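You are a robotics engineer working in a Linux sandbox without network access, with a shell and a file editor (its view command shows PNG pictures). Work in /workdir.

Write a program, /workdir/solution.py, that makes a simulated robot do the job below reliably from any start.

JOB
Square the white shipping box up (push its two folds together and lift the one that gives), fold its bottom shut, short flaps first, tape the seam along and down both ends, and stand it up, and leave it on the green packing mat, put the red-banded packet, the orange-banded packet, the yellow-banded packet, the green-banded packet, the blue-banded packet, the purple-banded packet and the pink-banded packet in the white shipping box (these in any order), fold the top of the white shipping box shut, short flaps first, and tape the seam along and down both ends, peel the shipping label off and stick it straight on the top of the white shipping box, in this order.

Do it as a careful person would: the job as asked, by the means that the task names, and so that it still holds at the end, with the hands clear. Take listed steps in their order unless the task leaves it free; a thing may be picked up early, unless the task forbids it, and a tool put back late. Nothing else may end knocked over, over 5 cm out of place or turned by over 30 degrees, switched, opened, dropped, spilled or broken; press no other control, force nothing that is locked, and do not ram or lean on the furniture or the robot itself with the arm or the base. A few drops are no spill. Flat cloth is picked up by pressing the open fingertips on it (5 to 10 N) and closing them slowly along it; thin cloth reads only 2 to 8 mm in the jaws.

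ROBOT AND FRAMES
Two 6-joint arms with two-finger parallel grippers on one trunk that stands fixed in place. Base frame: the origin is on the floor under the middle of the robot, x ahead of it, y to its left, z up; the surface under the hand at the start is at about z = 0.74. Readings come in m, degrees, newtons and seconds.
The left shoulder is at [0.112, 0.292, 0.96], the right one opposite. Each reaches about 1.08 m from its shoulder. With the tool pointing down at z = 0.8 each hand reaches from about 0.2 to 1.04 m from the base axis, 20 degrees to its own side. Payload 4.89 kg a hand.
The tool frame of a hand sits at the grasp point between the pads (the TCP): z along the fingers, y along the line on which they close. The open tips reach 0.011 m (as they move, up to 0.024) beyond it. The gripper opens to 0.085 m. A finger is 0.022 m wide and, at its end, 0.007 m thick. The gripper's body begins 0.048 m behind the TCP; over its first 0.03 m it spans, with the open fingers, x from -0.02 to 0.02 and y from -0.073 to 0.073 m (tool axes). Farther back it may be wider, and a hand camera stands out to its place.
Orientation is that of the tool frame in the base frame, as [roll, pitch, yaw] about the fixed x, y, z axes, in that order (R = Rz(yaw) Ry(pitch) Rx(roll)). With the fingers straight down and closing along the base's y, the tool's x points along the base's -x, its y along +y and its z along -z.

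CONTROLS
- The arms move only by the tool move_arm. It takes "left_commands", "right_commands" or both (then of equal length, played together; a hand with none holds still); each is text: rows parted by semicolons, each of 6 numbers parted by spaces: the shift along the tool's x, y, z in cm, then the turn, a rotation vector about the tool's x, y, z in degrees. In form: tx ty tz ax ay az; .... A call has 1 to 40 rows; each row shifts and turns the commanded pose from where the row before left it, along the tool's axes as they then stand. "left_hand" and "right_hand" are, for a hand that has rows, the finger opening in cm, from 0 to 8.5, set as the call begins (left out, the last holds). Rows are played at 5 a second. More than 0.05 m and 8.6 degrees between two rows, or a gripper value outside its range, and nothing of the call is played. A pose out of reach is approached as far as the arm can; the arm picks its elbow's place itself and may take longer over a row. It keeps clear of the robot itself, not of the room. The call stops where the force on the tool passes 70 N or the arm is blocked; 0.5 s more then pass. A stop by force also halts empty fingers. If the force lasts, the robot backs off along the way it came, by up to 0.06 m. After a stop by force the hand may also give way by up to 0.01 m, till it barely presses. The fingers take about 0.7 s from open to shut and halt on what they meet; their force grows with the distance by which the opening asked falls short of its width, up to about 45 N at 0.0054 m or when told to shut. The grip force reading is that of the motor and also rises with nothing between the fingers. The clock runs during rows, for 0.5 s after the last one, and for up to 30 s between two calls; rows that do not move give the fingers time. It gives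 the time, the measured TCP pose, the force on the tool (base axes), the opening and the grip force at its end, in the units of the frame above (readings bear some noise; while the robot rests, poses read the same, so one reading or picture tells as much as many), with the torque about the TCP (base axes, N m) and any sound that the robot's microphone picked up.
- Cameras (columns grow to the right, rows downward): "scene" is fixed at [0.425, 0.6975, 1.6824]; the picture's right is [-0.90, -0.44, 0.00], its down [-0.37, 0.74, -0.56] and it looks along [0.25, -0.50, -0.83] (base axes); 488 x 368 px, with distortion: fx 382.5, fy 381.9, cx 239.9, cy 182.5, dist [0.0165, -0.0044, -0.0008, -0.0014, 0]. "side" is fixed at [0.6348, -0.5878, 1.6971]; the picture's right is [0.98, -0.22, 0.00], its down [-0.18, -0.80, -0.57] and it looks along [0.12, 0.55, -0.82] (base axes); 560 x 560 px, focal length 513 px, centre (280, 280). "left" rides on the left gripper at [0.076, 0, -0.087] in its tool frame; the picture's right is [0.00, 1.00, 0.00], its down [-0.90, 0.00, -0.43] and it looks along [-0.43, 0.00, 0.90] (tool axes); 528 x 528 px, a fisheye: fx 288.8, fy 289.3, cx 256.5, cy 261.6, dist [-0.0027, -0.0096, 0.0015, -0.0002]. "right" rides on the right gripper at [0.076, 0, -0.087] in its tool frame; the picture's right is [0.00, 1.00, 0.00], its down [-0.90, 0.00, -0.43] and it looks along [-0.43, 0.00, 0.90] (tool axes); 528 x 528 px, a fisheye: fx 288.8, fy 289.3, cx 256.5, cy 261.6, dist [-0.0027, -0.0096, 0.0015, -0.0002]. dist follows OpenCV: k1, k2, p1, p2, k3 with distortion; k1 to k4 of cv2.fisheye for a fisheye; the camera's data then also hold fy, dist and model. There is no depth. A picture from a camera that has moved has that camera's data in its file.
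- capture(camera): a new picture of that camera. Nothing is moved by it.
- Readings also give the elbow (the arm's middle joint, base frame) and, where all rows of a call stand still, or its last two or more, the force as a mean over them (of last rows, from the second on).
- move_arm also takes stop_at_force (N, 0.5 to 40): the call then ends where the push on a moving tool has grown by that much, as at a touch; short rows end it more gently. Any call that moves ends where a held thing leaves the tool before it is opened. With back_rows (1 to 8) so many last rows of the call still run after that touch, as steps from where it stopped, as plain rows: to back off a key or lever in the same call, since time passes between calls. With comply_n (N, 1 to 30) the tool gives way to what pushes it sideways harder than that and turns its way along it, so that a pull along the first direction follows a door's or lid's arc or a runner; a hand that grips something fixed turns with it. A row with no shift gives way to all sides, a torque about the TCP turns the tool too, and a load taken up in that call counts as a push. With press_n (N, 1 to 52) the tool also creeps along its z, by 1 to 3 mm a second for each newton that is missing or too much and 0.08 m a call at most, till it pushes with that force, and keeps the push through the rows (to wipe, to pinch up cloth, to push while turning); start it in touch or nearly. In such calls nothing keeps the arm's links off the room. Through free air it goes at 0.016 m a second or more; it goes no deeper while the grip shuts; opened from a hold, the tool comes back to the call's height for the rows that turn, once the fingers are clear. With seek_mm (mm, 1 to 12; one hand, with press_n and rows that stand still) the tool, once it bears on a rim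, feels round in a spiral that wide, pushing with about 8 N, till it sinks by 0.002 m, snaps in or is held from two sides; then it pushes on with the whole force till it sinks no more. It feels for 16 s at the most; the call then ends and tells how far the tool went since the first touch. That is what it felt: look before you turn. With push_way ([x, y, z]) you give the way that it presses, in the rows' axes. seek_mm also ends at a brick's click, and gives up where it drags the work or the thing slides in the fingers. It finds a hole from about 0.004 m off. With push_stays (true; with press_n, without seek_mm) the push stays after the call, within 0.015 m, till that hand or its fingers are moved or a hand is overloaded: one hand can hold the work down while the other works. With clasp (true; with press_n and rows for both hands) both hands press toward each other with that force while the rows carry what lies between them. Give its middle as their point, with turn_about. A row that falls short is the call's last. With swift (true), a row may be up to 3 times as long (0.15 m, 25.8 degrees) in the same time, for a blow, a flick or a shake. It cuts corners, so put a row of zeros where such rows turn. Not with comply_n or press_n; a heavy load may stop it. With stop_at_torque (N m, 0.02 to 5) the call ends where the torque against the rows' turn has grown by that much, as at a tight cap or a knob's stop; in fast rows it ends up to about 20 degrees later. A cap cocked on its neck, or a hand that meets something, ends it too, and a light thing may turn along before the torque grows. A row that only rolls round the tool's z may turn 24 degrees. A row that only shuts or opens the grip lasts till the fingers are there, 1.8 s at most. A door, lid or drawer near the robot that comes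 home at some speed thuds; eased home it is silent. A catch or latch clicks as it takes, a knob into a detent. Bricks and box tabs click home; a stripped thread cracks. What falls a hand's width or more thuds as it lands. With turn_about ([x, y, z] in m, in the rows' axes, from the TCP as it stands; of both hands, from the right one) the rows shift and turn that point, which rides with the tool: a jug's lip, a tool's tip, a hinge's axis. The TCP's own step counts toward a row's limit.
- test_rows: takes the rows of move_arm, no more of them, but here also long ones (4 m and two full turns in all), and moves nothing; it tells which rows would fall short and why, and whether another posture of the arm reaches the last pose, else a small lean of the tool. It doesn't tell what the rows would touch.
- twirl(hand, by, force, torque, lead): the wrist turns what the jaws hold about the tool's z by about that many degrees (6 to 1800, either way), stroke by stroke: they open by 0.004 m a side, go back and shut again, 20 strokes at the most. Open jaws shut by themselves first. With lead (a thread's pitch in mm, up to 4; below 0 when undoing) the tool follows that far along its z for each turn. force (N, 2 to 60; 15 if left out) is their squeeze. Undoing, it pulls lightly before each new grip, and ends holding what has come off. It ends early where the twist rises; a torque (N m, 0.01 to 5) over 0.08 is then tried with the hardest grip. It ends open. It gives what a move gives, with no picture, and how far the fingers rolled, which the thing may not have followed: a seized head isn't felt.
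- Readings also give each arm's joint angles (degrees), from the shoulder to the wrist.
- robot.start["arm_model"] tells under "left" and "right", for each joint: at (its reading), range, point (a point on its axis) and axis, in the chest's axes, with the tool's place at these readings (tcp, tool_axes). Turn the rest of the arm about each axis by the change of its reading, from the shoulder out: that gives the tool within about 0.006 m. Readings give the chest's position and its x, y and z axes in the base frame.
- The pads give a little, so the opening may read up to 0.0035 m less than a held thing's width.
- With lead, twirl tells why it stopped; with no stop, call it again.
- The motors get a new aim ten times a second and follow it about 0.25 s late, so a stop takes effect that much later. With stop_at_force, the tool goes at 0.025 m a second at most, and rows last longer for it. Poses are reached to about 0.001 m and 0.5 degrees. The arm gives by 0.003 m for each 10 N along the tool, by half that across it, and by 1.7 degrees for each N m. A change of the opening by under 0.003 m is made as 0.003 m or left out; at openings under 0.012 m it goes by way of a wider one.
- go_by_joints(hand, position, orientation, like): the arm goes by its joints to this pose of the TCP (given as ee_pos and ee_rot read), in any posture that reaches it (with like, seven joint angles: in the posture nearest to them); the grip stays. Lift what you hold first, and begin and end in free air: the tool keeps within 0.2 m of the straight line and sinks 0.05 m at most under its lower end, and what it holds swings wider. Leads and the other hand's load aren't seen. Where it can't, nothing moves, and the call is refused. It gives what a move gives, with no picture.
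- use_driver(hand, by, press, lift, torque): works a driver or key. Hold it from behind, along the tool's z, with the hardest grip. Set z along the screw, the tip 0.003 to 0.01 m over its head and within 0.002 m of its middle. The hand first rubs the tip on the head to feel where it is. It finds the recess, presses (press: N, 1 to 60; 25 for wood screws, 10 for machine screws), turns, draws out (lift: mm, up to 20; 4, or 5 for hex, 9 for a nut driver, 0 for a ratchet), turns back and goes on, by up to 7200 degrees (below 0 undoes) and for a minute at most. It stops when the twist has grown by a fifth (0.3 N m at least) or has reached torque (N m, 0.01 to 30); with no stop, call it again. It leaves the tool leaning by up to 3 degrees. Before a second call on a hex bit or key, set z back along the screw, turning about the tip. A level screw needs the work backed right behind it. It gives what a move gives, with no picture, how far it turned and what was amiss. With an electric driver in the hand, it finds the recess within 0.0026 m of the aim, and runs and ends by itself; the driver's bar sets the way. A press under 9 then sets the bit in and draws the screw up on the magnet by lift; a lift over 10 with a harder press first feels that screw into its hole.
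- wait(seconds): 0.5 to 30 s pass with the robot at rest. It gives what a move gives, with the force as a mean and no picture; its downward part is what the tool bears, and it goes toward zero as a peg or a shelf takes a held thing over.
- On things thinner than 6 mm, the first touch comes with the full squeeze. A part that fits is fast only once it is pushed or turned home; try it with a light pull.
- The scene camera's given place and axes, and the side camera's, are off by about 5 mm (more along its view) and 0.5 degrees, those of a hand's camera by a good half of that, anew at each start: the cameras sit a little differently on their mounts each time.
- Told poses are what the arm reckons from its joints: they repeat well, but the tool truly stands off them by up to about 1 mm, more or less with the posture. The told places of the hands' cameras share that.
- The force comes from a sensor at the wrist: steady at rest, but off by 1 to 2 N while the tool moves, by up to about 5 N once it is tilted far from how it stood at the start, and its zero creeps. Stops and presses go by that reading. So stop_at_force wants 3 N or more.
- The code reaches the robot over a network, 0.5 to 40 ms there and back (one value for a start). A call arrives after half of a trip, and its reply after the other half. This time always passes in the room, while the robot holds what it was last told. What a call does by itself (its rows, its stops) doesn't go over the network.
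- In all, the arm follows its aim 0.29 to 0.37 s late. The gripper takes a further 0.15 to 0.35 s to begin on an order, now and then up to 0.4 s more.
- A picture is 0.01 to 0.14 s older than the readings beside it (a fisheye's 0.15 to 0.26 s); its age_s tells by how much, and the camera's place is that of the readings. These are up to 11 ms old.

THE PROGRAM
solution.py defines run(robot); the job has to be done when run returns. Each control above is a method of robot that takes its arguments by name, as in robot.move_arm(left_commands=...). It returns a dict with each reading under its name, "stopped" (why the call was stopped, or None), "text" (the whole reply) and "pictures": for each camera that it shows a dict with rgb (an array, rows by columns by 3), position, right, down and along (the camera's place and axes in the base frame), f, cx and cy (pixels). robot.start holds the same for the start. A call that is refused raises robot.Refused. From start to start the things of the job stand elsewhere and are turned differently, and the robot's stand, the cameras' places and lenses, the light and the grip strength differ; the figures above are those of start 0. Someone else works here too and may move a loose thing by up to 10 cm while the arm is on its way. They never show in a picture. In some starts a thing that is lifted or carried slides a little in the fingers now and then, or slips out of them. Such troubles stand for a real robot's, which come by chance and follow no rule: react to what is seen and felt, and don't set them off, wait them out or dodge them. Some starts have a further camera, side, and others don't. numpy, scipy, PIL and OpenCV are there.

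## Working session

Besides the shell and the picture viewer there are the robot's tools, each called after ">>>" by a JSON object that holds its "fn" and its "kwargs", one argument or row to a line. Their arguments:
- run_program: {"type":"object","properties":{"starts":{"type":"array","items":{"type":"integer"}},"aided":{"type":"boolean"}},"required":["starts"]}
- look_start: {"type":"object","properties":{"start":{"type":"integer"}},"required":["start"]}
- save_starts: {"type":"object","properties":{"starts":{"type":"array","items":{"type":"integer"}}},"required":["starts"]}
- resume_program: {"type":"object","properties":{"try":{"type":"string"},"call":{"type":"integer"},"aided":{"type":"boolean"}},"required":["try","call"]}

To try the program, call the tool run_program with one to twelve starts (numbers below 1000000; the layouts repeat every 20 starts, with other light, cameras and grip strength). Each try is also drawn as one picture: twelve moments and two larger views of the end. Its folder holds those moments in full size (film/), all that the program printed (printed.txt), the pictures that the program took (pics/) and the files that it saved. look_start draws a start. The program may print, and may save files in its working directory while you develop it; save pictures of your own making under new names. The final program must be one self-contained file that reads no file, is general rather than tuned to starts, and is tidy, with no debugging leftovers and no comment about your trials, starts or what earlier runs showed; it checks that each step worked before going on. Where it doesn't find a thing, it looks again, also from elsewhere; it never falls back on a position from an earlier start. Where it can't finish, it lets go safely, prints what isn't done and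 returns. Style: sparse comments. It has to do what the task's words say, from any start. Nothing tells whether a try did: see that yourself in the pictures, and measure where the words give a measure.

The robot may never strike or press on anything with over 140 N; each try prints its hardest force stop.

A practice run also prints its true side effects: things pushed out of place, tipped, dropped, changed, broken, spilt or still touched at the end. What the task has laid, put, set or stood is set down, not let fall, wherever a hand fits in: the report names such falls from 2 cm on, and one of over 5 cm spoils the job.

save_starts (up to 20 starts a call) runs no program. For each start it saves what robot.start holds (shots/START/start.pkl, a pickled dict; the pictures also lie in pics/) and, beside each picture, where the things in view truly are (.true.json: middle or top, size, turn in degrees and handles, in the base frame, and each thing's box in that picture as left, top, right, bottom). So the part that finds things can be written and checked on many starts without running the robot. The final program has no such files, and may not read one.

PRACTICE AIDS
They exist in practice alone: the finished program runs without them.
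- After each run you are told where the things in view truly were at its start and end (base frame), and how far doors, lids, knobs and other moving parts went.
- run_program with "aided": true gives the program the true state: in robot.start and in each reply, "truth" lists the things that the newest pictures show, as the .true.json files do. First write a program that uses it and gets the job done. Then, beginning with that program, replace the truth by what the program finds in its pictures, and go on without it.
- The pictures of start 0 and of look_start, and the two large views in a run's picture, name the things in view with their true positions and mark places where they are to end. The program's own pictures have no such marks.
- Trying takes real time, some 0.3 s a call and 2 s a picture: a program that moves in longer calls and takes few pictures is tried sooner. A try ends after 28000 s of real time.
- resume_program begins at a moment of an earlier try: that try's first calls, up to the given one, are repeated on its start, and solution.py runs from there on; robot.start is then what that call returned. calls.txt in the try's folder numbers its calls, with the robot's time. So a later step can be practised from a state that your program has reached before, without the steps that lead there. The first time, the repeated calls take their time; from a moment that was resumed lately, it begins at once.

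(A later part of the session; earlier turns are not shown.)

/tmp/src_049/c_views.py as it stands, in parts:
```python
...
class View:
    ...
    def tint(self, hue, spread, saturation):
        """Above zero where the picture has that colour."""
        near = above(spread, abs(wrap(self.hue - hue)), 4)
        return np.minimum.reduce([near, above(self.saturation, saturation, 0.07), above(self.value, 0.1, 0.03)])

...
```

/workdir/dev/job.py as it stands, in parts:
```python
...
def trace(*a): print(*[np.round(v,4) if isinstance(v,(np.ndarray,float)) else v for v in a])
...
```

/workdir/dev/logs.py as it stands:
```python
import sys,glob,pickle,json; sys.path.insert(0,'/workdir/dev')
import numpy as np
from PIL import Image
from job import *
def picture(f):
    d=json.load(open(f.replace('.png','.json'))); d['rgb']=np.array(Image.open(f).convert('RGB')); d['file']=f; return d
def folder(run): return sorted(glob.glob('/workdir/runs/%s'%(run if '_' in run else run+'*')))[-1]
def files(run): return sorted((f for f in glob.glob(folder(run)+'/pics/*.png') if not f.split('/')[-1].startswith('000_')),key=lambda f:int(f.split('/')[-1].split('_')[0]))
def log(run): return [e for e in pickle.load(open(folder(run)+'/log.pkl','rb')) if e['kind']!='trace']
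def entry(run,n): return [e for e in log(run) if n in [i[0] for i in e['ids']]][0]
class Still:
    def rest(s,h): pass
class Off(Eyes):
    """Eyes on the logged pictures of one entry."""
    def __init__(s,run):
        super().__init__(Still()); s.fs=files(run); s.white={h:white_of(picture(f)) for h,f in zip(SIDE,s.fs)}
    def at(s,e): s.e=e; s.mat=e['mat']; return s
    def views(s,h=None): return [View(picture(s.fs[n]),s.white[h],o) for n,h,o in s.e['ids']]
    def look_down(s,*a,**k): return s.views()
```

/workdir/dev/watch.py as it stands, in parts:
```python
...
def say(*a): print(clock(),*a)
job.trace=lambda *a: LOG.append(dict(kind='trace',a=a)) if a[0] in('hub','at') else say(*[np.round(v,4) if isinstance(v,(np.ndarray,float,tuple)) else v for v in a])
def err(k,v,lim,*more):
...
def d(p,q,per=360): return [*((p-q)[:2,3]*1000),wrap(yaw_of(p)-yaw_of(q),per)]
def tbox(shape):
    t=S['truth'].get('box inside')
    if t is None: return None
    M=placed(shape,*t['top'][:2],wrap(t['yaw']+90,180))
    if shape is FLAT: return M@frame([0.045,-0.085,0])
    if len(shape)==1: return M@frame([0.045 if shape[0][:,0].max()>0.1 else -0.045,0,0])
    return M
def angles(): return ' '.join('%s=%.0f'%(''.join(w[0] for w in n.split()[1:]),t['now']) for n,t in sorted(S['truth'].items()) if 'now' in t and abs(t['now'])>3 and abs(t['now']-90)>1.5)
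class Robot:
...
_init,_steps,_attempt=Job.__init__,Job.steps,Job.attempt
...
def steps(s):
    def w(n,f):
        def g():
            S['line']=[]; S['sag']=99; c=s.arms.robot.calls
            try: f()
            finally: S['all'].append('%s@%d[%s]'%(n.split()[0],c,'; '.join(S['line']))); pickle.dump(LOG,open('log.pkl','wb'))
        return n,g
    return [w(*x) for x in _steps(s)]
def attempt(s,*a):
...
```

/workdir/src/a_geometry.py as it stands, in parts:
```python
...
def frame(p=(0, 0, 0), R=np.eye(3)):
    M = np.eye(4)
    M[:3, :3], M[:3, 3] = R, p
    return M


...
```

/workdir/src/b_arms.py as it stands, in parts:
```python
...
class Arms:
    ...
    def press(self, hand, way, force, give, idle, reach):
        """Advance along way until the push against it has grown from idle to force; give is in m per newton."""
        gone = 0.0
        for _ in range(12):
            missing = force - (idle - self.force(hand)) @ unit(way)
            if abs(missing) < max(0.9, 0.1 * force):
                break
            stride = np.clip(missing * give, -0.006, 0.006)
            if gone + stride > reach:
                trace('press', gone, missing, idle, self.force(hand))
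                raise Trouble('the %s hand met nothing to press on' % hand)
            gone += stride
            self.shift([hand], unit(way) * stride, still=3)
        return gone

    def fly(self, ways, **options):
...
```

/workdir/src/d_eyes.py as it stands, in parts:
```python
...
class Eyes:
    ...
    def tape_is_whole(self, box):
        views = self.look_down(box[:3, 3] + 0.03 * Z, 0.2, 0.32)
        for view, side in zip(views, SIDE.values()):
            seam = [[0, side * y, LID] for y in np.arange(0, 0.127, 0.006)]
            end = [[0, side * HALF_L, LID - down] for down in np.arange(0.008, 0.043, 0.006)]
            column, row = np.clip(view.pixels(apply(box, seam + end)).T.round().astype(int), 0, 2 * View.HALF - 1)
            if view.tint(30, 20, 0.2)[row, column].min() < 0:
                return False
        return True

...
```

>>> {"fn": "run_program", "kwargs": {
  "starts": [101,102,104,107,103,106],
  "aided": true
}}

```text
start 101: the program ran to its end; ended at 1662 s after 702 calls; force stops 0; side effects: none; picture: runs/052_start101/film.png
truly, at the start (base frame, m): white shipping box middle [0.629, 0.098, 0.742], turned -75.0 degrees; green packing mat top [0.698, 0.05, 0.74], turned 90.0 degrees; red-banded packet middle [0.637, 0.345, 0.75], turned -121.0 degrees; white shipping box inside top [0.586, 0.086, 0.828], turned -75.0 degrees; orange-banded packet middle [0.543, 0.415, 0.75], turned -85.0 degrees; yellow-banded packet middle [0.906, 0.51, 0.75], turned 75.0 degrees; green-banded packet middle [0.774, 0.362, 0.75], turned -143.0 degrees; blue-banded packet middle [0.577, 0.577, 0.75], turned -75.0 degrees; purple-banded packet middle [0.679, 0.48, 0.75], turned -113.0 degrees; pink-banded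 packet middle [0.771, 0.507, 0.75], turned -96.0 degrees; shipping label middle [0.692, -0.428, 0.815], turned -106.0 degrees; white shipping box back bottom flap middle [0.583, -0.091, 0.752], turned to 0.0 degrees (shut 90.0, open 0.0); white shipping box back wall middle [0.674, -0.066, 0.752], turned to 178.0 degrees (shut 90.0, open 0.0); white shipping box front bottom flap middle [0.539, 0.073, 0.742], turned to 0.0 degrees (shut 90.0, open 0.0); white shipping box left bottom flap middle [0.53, 0.118, 0.749], turned to 0.0 degrees (shut 90.0, open 0.0); white shipping box left wall middle [0.617, 0.142, 0.749], turned to 2.0 degrees (shut 90.0, open 0.0)
truly, at the end (base frame, m): white shipping box middle [0.743, 0.049, 0.792], turned -91.0 degrees; green packing mat top [0.698, 0.05, 0.74], turned 90.0 degrees; white shipping box inside top [0.656, 0.05, 0.748], turned -91.0 degrees; orange-banded packet middle [0.704, 0.097, 0.757], turned -90.0 degrees; yellow-banded packet middle [0.654, 0.044, 0.777], turned 91.0 degrees; blue-banded packet middle [0.711, -0.003, 0.757], turned 91.0 degrees; purple-banded packet middle [0.597, -0.006, 0.757], turned 89.0 degrees; pink-banded packet middle [0.65, 0.096, 0.757], turned -91.0 degrees; shipping label middle [0.684, 0.046, 0.846], turned 0.0 degrees; label feeder middle [0.714, -0.435, 0.777], turned -106.0 degrees; white shipping box left top flap middle [0.657, 0.138, 0.839], turned to 89.9 degrees (shut 90.0, open 0.0); white shipping box left wall middle [0.658, 0.182, 0.792], turned to 89.6 degrees (shut 90.0, open 0.0)
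truly, parts that move: white shipping box back bottom flap turns from 90 (shut) to 0 (open) degrees: 0 at the start, 0 to 90.3 on the way, 90 at the end; white shipping box back wall turns from 90 (shut) to 0 (open) degrees: 178 at the start, 47.2 to 178 on the way, 90.4 at the end; white shipping box front bottom flap turns from 90 (shut) to 0 (open) degrees: 0 at the start, 0 to 90.3 on the way, 90 at the end; white shipping box left bottom flap turns from 90 (shut) to 0 (open) degrees: 0 at the start, 0 to 148.3 on the way, 89.7 at the end; white shipping box left wall turns from 90 (shut) to 0 (open) degrees: 2 at the start, 2 to 91.7 on the way, 89.6 at the end; white shipping box left top flap turns from 90 (shut) to 0 (open) degrees: 0 at the start, 0 to 138.7 on the way, 89.9 at the end; white shipping box front top flap turns from 90 (shut) to 0 (open) degrees: 0 at the start, -0.6 to 90.3 on the way, 90.2 at the end; white shipping box back top flap turns from 90 (shut) to 0 (open) degrees: 0 at the start, -1.4 to 90.3 on the way, 90.1 at the end
143 OFF box [ 0.  -8.5  2.2] pic [20, 21]
256 OFF hold [  0.4  -0.5 -11.1] pic [36]
432 TAPE NOT WHOLE [49, 50]
933 OFF packet [-0.3  7.7  1.7] green pic [91]
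1312 TAPE NOT WHOLE [124, 125]
1542 OFF label [-0.3 -5.1  0.2] pic [147]
1550 label share 0.8889
1655 label on True (array([28., -4., 53.]), np.float64(1.0), 0, [0.845, 0.847])
square@0[bw=178; bw=92 lw=88 rw=88; lw=88] fold@64[rbf=87; bbf=50 fbf=50 rbf=88] tape@99[sag-0] stand@289[] put@313[] fold@411[ltf=84 rtf=88; btf=51 ftf=50 ltf=88 rtf=88] tape@446[sag0] stick@646[]
grip 38 t 1662 calls 702 box[5 9 2] gun[3 3 0] hold[ 4  1 11] packet[1 8 4] label[0 5 0]

start 102: the program ran to its end; ended at 1407 s after 573 calls; force stops 0; side effects: none; picture: runs/052_start102/film.png
truly, at the start (base frame, m): white shipping box middle [0.697, 0.025, 0.742], turned -94.0 degrees; green packing mat top [0.748, -0.05, 0.74], turned 90.0 degrees; red-banded packet middle [0.628, 0.249, 0.75], turned -51.0 degrees; white shipping box inside top [0.652, 0.028, 0.828], turned -94.0 degrees; orange-banded packet middle [0.737, 0.248, 0.75], turned -90.0 degrees; yellow-banded packet middle [0.806, 0.252, 0.75], turned -92.0 degrees; green-banded packet middle [0.939, 0.307, 0.75], turned -179.0 degrees; blue-banded packet middle [0.67, 0.423, 0.75], turned 40.0 degrees; purple-banded packet middle [0.764, 0.402, 0.75], turned -91.0 degrees; pink-banded packet middle [0.936, 0.447, 0.75], turned 68.0 degrees; shipping label middle [0.813, -0.52, 0.815], turned -120.0 degrees; white shipping box back bottom flap middle [0.592, -0.139, 0.752], turned to 0.0 degrees (shut 90.0, open 0.0); white shipping box front bottom flap middle [0.603, 0.031, 0.742], turned to 0.0 degrees (shut 90.0, open 0.0); white shipping box left bottom flap middle [0.61, 0.076, 0.749], turned to 0.0 degrees (shut 90.0, open 0.0); white shipping box right bottom flap middle [0.593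, -0.184, 0.745], turned to -0.0 degrees (shut 90.0, open 0.0); white shipping box back wall middle [0.686, -0.145, 0.752], turned to 178.0 degrees (shut 90.0, open 0.0)
truly, at the end (base frame, m): white shipping box middle [0.796, -0.054, 0.792], turned -91.0 degrees; green packing mat top [0.748, -0.05, 0.74], turned 90.0 degrees; red-banded packet middle [0.765, 0.0, 0.757], turned 90.0 degrees; white shipping box inside top [0.71, -0.053, 0.748], turned -91.0 degrees; orange-banded packet middle [0.651, -0.007, 0.757], turned 90.0 degrees; yellow-banded packet middle [0.706, -0.006, 0.757], turned 89.0 degrees; green-banded packet middle [0.705, -0.052, 0.778], turned -90.0 degrees; blue-banded packet middle [0.762, -0.108, 0.757], turned -90.0 degrees; purple-banded packet middle [0.649, -0.108, 0.757], turned 90.0 degrees; pink-banded packet middle [0.705, -0.105, 0.757], turned -90.0 degrees; shipping label middle [0.74, -0.058, 0.845], turned 0.0 degrees; white shipping box right top flap middle [0.708, -0.143, 0.839], turned to 89.9 degrees (shut 90.0, open 0.0); white shipping box right wall middle [0.708, -0.186, 0.792], turned to 89.1 degrees (shut 90.0, open 0.0)
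truly, parts that move: white shipping box back bottom flap turns from 90 (shut) to 0 (open) degrees: 0 at the start, 0 to 90.3 on the way, 90.1 at the end; white shipping box front bottom flap turns from 90 (shut) to 0 (open) degrees: 0 at the start, 0 to 90.3 on the way, 90 at the end; white shipping box left bottom flap turns from 90 (shut) to 0 (open) degrees: 0 at the start, 0 to 147.6 on the way, 89.7 at the end; white shipping box right bottom flap turns from 90 (shut) to 0 (open) degrees: -0 at the start, -0 to 144.5 on the way, 89.7 at the end; white shipping box back wall turns from 90 (shut) to 0 (open) degrees: 178 at the start, 49.3 to 178 on the way, 90.9 at the end; white shipping box back top flap turns from 90 (shut) to 0 (open) degrees: 0 at the start, 0 to 90.3 on the way, 90.1 at the end; white shipping box left wall turns from 90 (shut) to 0 (open) degrees: 2 at the start, 2 to 90.9 on the way, 89.1 at the end; white shipping box right wall turns from 90 (shut) to 0 (open) degrees: 2 at the start, 2 to 130.7 on the way, 89.1 at the end
208 OFF hold [ 1.8 -0.2 -6.2] pic [28]
1064 TAPE NOT WHOLE [96, 97]
1301 label share 0.9755
1399 label on True (array([30., -4., 52.]), np.float64(1.0), 0, [0.845, 0.845])
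square@0[bw=178; bw=97 lw=83 rw=83] fold@35[rbf=88; bbf=50 fbf=50 rbf=88] tape@70[sag-1; sag5] stand@159[] put@183[] fold@282[ltf=86 rtf=87; btf=50 ftf=51 ltf=88 rtf=88] tape@317[sag0; sag11] stick@519[]
grip 37 t 1407 calls 573 box[3 8 1] gun[2 3 0] hold[3 1 6] packet[4 5 4] label[3 4 1]

start 104: the program ran to its end; ended at 1631 s after 666 calls; force stops 0; side effects: none; picture: runs/052_start104/film.png
truly, at the start (base frame, m): green packing mat top [0.797, 0.0, 0.74], turned 90.0 degrees; red-banded packet middle [0.911, 0.306, 0.75], turned -98.0 degrees; white shipping box inside top [0.745, 0.085, 0.828], turned -90.0 degrees; orange-banded packet middle [0.769, 0.296, 0.75], turned -92.0 degrees; yellow-banded packet middle [0.847, 0.295, 0.75], turned -89.0 degrees; green-banded packet middle [1.006, 0.33, 0.75], turned 78.0 degrees; blue-banded packet middle [0.724, 0.39, 0.75], turned 8.0 degrees; purple-banded packet middle [0.808, 0.423, 0.75], turned -91.0 degrees; pink-banded packet middle [0.726, 0.484, 0.75], turned -86.0 degrees; shipping label middle [0.848, -0.465, 0.815], turned -90.0 degrees; white shipping box back bottom flap middle [0.696, -0.085, 0.752], turned to 0.0 degrees (shut 90.0, open 0.0); white shipping box back wall middle [0.79, -0.085, 0.752], turned to 178.0 degrees (shut 90.0, open 0.0); white shipping box front bottom flap middle [0.696, 0.085, 0.742], turned to 0.0 degrees (shut 90.0, open 0.0); blue tape gun middle [0.814, -0.309, 0.769], turned 0.0 degrees; white shipping box left bottom flap middle [0.7, 0.13, 0.749], turned to 0.0 degrees (shut 90.0, open 0.0); white shipping box back top flap middle [0.884, -0.085, 0.752], turned to 0.0 degrees (shut 90.0, open 0.0)
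truly, at the end (base frame, m): white shipping box middle [0.841, 0.002, 0.792], turned -90.0 degrees; green packing mat top [0.797, 0.0, 0.74], turned 90.0 degrees; red-banded packet middle [0.751, -0.05, 0.757], turned 91.0 degrees; white shipping box inside top [0.754, 0.003, 0.748], turned -90.0 degrees; orange-banded packet middle [0.691, 0.051, 0.757], turned -90.0 degrees; yellow-banded packet middle [0.749, 0.058, 0.757], turned 89.0 degrees; green-banded packet middle [0.772, 0.006, 0.77], turned 91.0 degrees; blue-banded packet middle [0.811, 0.058, 0.757], turned 92.0 degrees; purple-banded packet middle [0.696, -0.05, 0.757], turned 90.0 degrees; pink-banded packet middle [0.812, -0.051, 0.757], turned 89.0 degrees; shipping label middle [0.788, 0.002, 0.845], turned -1.0 degrees
truly, parts that move: white shipping box back bottom flap turns from 90 (shut) to 0 (open) degrees: 0 at the start, 0 to 90.3 on the way, 90 at the end; white shipping box back wall turns from 90 (shut) to 0 (open) degrees: 178 at the start, 47.6 to 178 on the way, 90.9 at the end; white shipping box front bottom flap turns from 90 (shut) to 0 (open) degrees: 0 at the start, 0 to 90.3 on the way, 90 at the end; white shipping box left bottom flap turns from 90 (shut) to 0 (open) degrees: 0 at the start, 0 to 144.7 on the way, 89.7 at the end; white shipping box back top flap turns from 90 (shut) to 0 (open) degrees: 0 at the start, -0.8 to 90.3 on the way, 90.1 at the end; white shipping box left wall turns from 90 (shut) to 0 (open) degrees: 2 at the start, 2 to 90.4 on the way, 89.1 at the end; white shipping box left top flap turns from 90 (shut) to 0 (open) degrees: 0 at the start, 0 to 143.3 on the way, 89.9 at the end; white shipping box right bottom flap turns from 90 (shut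) to 0 (open) degrees: -0 at the start, -0 to 146.8 on the way, 89.7 at the end
400 TAPE NOT WHOLE [43, 44]
1287 TAPE NOT WHOLE [119, 120]
1523 label share 0.9478
1624 label on True (array([34., -1., 52.]), np.float64(-1.0), 0, [0.845, 0.845])
square@0[bw=178; bw=93 lw=87 rw=87] fold@47[lbf=88; bbf=50 fbf=50 lbf=88] tape@82[sag-1; sag5; sag0] stand@264[] put@288[] fold@393[ltf=87 rtf=86; btf=50 ftf=50 ltf=88 rtf=88] tape@428[sag-0] stick@610[]
grip 38 t 1631 calls 666 box[2 5 1] gun[3 2 1] hold[3 1 4] packet[4 4 6] label[1 2 0]

start 107: the program ran to its end; ended at 1480 s after 593 calls; force stops 0; side effects: none; picture: runs/052_start107/film.png
truly, at the start (base frame, m): white shipping box middle [0.84, 0.135, 0.742], turned -90.0 degrees; green packing mat top [0.848, 0.05, 0.74], turned 90.0 degrees; red-banded packet middle [0.726, 0.326, 0.75], turned 92.0 degrees; white shipping box inside top [0.795, 0.135, 0.828], turned -90.0 degrees; orange-banded packet middle [1.066, 0.378, 0.75], turned -76.0 degrees; yellow-banded packet middle [0.88, 0.377, 0.75], turned 124.0 degrees; green-banded packet middle [0.976, 0.345, 0.75], turned -93.0 degrees; blue-banded packet middle [0.729, 0.519, 0.75], turned 65.0 degrees; purple-banded packet middle [0.794, 0.337, 0.75], turned 83.0 degrees; pink-banded packet middle [0.867, 0.498, 0.75], turned -163.0 degrees; shipping label middle [0.898, -0.415, 0.815], turned -90.0 degrees; white shipping box back bottom flap middle [0.746, -0.035, 0.752], turned to 0.0 degrees (shut 90.0, open 0.0); white shipping box right bottom flap middle [0.75, -0.08, 0.745], turned to -0.0 degrees (shut 90.0, open 0.0); white shipping box front bottom flap middle [0.746, 0.135, 0.742], turned to 0.0 degrees (shut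 90.0, open 0.0); white shipping box back wall middle [0.84, -0.035, 0.752], turned to 178.0 degrees (shut 90.0, open 0.0); white shipping box left bottom flap middle [0.75, 0.18, 0.749], turned to 0.0 degrees (shut 90.0, open 0.0)
truly, at the end (base frame, m): white shipping box middle [0.893, 0.046, 0.792], turned -91.0 degrees; green packing mat top [0.848, 0.05, 0.74], turned 90.0 degrees; red-banded packet middle [0.855, 0.095, 0.757], turned -90.0 degrees; white shipping box inside top [0.806, 0.047, 0.748], turned -91.0 degrees; orange-banded packet middle [0.803, 0.039, 0.778], turned -91.0 degrees; yellow-banded packet middle [0.8, 0.092, 0.757], turned -90.0 degrees; green-banded packet middle [0.8, -0.007, 0.757], turned 89.0 degrees; blue-banded packet middle [0.854, -0.007, 0.757], turned -94.0 degrees; purple-banded packet middle [0.747, 0.089, 0.757], turned 92.0 degrees; pink-banded packet middle [0.747, -0.007, 0.757], turned 89.0 degrees; shipping label middle [0.841, 0.043, 0.845], turned 0.0 degrees
truly, parts that move: white shipping box back bottom flap turns from 90 (shut) to 0 (open) degrees: 0 at the start, 0 to 90.3 on the way, 90.1 at the end; white shipping box right bottom flap turns from 90 (shut) to 0 (open) degrees: -0 at the start, -0 to 149.1 on the way, 89.7 at the end; white shipping box front bottom flap turns from 90 (shut) to 0 (open) degrees: 0 at the start, 0 to 90.3 on the way, 90 at the end; white shipping box back wall turns from 90 (shut) to 0 (open) degrees: 178 at the start, 47.3 to 178 on the way, 90.6 at the end; white shipping box left bottom flap turns from 90 (shut) to 0 (open) degrees: 0 at the start, 0 to 143.3 on the way, 89.7 at the end; white shipping box left wall turns from 90 (shut) to 0 (open) degrees: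 2 at the start, 2 to 90.2 on the way, 89.4 at the end; white shipping box left top flap turns from 90 (shut) to 0 (open) degrees: 0 at the start, 0 to 141.8 on the way, 89.9 at the end; white shipping box right wall turns from 90 (shut) to 0 (open) degrees: 2 at the start, 2 to 132.7 on the way, 89.4 at the end
255 OFF hold [ 2.2  0.1 -7.3] pic [34]
351 ['right_joint angles: [50.1, 36.6, 0.0, 83.3, 178.1, 126.6, -37.7]', 'right hand out of reach, approached as far as the arm can: row 18 (row 18: the arm would meet the other arm; short by 0.007 m and 2.0 degrees)']
Setback: a pose is out of reach
354   (call 150)
420 TAPE NOT WHOLE [46, 47]
1366 label share 0.9497
1472 label on True (array([35., -3., 52.]), np.float64(1.0), 0, [0.845, 0.846])
square@0[bw=178; bw=92 lw=88 rw=88] fold@59[lbf=87; bbf=50 fbf=50 lbf=88] tape@94[sag-0; sag11; sag0; sag9] stand@274[] put@298[] fold@411[ltf=86 rtf=88; btf=51 ftf=50 ltf=88 rtf=88] tape@446[sag-0; sag8] stick@536[]
grip 27 t 1480 calls 593 box[3 5 2] gun[2 4 1] hold[2 3 7] packet[2 3 4] label[2 0 0]

start 103: the program ran to its end; ended at 1411 s after 586 calls; force stops 0; side effects: none; picture: runs/052_start103/film.png
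truly, at the start (base frame, m): white shipping box middle [0.693, 0.085, 0.742], turned -88.0 degrees; green packing mat top [0.698, 0.0, 0.74], turned 90.0 degrees; red-banded packet middle [0.615, 0.313, 0.75], turned 3.0 degrees; white shipping box inside top [0.648, 0.083, 0.828], turned -88.0 degrees; orange-banded packet middle [0.768, 0.288, 0.75], turned -59.0 degrees; yellow-banded packet middle [0.709, 0.507, 0.75], turned 179.0 degrees; green-banded packet middle [0.94, 0.316, 0.75], turned 66.0 degrees; blue-banded packet middle [0.587, 0.409, 0.75], turned 74.0 degrees; purple-banded packet middle [0.726, 0.41, 0.75], turned -83.0 degrees; pink-banded packet middle [0.907, 0.486, 0.75], turned -132.0 degrees; shipping label middle [0.855, -0.45, 0.815], turned -89.0 degrees; white shipping box back bottom flap middle [0.606, -0.089, 0.752], turned to 0.0 degrees (shut 90.0, open 0.0); white shipping box front bottom flap middle [0.599, 0.081, 0.742], turned to 0.0 degrees (shut 90.0, open 0.0); white shipping box back wall middle [0.699, -0.085, 0.752], turned to 178.0 degrees (shut 90.0, open 0.0); white shipping box left bottom flap middle [0.601, 0.126, 0.749], turned to 0.0 degrees (shut 90.0, open 0.0); white shipping box left wall middle [0.691, 0.13, 0.749], turned to 2.0 degrees (shut 90.0, open 0.0)
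truly, at the end (base frame, m): white shipping box middle [0.742, -0.001, 0.792], turned -90.0 degrees; green packing mat top [0.698, 0.0, 0.74], turned 90.0 degrees; red-banded packet middle [0.711, -0.056, 0.757], turned -93.0 degrees; white shipping box inside top [0.656, -0.001, 0.748], turned -90.0 degrees; orange-banded packet middle [0.652, 0.047, 0.757], turned 90.0 degrees; yellow-banded packet middle [0.593, 0.049, 0.757], turned -90.0 degrees; green-banded packet middle [0.674, -0.004, 0.77], turned 90.0 degrees; blue-banded packet middle [0.713, 0.046, 0.757], turned 92.0 degrees; purple-banded packet middle [0.6, -0.054, 0.757], turned 90.0 degrees; shipping label middle [0.695, -0.005, 0.846], turned -1.0 degrees; blue tape gun middle [0.694, -0.301, 0.769], turned 4.0 degrees
truly, parts that move: white shipping box back bottom flap turns from 90 (shut) to 0 (open) degrees: 0 at the start, 0 to 90.3 on the way, 90.2 at the end; white shipping box front bottom flap turns from 90 (shut) to 0 (open) degrees: 0 at the start, 0 to 90.3 on the way, 90 at the end; white shipping box back wall turns from 90 (shut) to 0 (open) degrees: 178 at the start, 47.8 to 178 on the way, 91.4 at the end; white shipping box left bottom flap turns from 90 (shut) to 0 (open) degrees: 0 at the start, 0 to 145.4 on the way, 89.7 at the end; white shipping box left wall turns from 90 (shut) to 0 (open) degrees: 2 at the start, 2 to 90.4 on the way, 88.6 at the end; white shipping box left top flap turns from 90 (shut) to 0 (open) degrees: 0 at the start, 0 to 142.4 on the way, 89.9 at the end; white shipping box back top flap turns from 90 (shut) to 0 (open) degrees: 0 at the start, -0.5 to 90.3 on the way, 90 at the end; white shipping box right wall turns from 90 (shut) to 0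 (open) degrees: 2 at the start, 2 to 132.2 on the way, 88.6 at the end
84 box_is_at False true off [2. 1. 0.] pic [12, 13]
Setback: the box has moved
87   (call 38)
96 OTHER SHAPE bw=93 lw=87 rw=87 pic [16, 17]
413 TAPE NOT WHOLE [47, 48]
1297 label share 0.9466
1404 label on True (array([39., -4., 53.]), np.float64(-1.0), 0, [0.845, 0.847])
square@0[bw=178; bw=93 lw=87 rw=87] fold@54[lbf=88; bbf=50 fbf=50 lw=88] tape@89[sag-0; sag10; bw=92 lw=88; rw=88; lw=88; sag-0; sag9; bw=92 lw=88; rw=88] stand@266[lw=88 rw=88; rw=88] put@290[] fold@390[ltf=86 rtf=87 rw=88; bw=92 ltf=86 rtf=86; btf=51 ftf=50 ltf=88 rtf=88] tape@425[sag0] stick@526[]
grip 44 t 1411 calls 586 box[4 5 1] gun[3 4 1] hold[4 1 5] packet[1 4 6] label[2 1 1]

start 106: the program ran to its end; ended at 1243 s after 495 calls; force stops 0; side effects: none; picture: runs/052_start106/film.png
truly, at the start (base frame, m): white shipping box middle [0.784, -0.014, 0.742], turned -73.0 degrees; green packing mat top [0.798, -0.05, 0.74], turned 90.0 degrees; red-banded packet middle [0.654, 0.363, 0.75], turned 94.0 degrees; white shipping box inside top [0.742, -0.027, 0.828], turned -73.0 degrees; orange-banded packet middle [0.691, 0.241, 0.75], turned 177.0 degrees; yellow-banded packet middle [0.849, 0.279, 0.75], turned -82.0 degrees; green-banded packet middle [0.937, 0.265, 0.75], turned 126.0 degrees; blue-banded packet middle [0.723, 0.417, 0.75], turned -90.0 degrees; purple-banded packet middle [0.831, 0.464, 0.75], turned -1.0 degrees; pink-banded packet middle [0.967, 0.389, 0.75], turned 95.0 degrees; shipping label middle [0.864, -0.536, 0.815], turned -119.0 degrees; white shipping box front bottom flap middle [0.695, -0.041, 0.742], turned to 0.0 degrees (shut 90.0, open 0.0);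 white shipping box left bottom flap middle [0.685, 0.003, 0.749], turned to 0.0 degrees (shut 90.0, open 0.0); white shipping box back bottom flap middle [0.743, -0.204, 0.752], turned to 0.0 degrees (shut 90.0, open 0.0); white shipping box left wall middle [0.772, 0.029, 0.749], turned to 2.0 degrees (shut 90.0, open 0.0); white shipping box back wall middle [0.833, -0.177, 0.752], turned to 178.0 degrees (shut 90.0, open 0.0)
truly, at the end (base frame, m): white shipping box middle [0.842, -0.049, 0.792], turned -90.0 degrees; green packing mat top [0.798, -0.05, 0.74], turned 90.0 degrees; red-banded packet middle [0.811, 0.003, 0.757], turned 92.0 degrees; white shipping box inside top [0.756, -0.049, 0.748], turned -90.0 degrees; yellow-banded packet middle [0.75, 0.0, 0.757], turned 89.0 degrees; green-banded packet middle [0.751, -0.102, 0.757], turned 90.0 degrees; blue-banded packet middle [0.692, 0.002, 0.757], turned -90.0 degrees; purple-banded packet middle [0.693, -0.099, 0.757], turned -91.0 degrees; pink-banded packet middle [0.771, -0.05, 0.77], turned -89.0 degrees; shipping label middle [0.794, -0.048, 0.845], turned 0.0 degrees
truly, parts that move: white shipping box front bottom flap turns from 90 (shut) to 0 (open) degrees: 0 at the start, 0 to 90.3 on the way, 90 at the end; white shipping box left bottom flap turns from 90 (shut) to 0 (open) degrees: 0 at the start, 0 to 146.1 on the way, 89.7 at the end; white shipping box back bottom flap turns from 90 (shut) to 0 (open) degrees: 0 at the start, 0 to 90.3 on the way, 90.1 at the end; white shipping box left wall turns from 90 (shut) to 0 (open) degrees: 2 at the start, 2 to 91.6 on the way, 89 at the end; white shipping box back wall turns from 90 (shut) to 0 (open) degrees: 178 at the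 start, 50 to 178 on the way, 91 at the end; white shipping box left top flap turns from 90 (shut) to 0 (open) degrees: 0 at the start, 0 to 144.7 on the way, 89.9 at the end; white shipping box back top flap turns from 90 (shut) to 0 (open) degrees: 0 at the start, -0.8 to 90.3 on the way, 90.1 at the end; white shipping box right wall turns from 90 (shut) to 0 (open) degrees: 2 at the start, 2 to 130 on the way, 89 at the end
235 OFF hold [ 4.8 -0.7 -6.3] pic [30]
1122 label share 0.9606
1235 label on True (array([38.,  1., 52.]), np.float64(0.0), 0, [0.845, 0.845])
square@0[bw=178; bw=98 lw=82 rw=82; rw=88] fold@47[bbf=50 fbf=50 lw=88] tape@82[sag-1; sag11; bw=92 lw=88; rw=88] stand@166[lw=88 rw=88; rw=88] put@191[lw=88] fold@298[ltf=88 lw=88 rtf=85; bw=92 ltf=88 rtf=85; btf=50 ftf=50 ltf=88 rtf=88] tape@333[sag0; sag10] stick@433[]
grip 36 t 1243 calls 495 box[4 7 1] gun[3 5 0] hold[5 1 6] packet[1 4 4] label[1 3 1]
```

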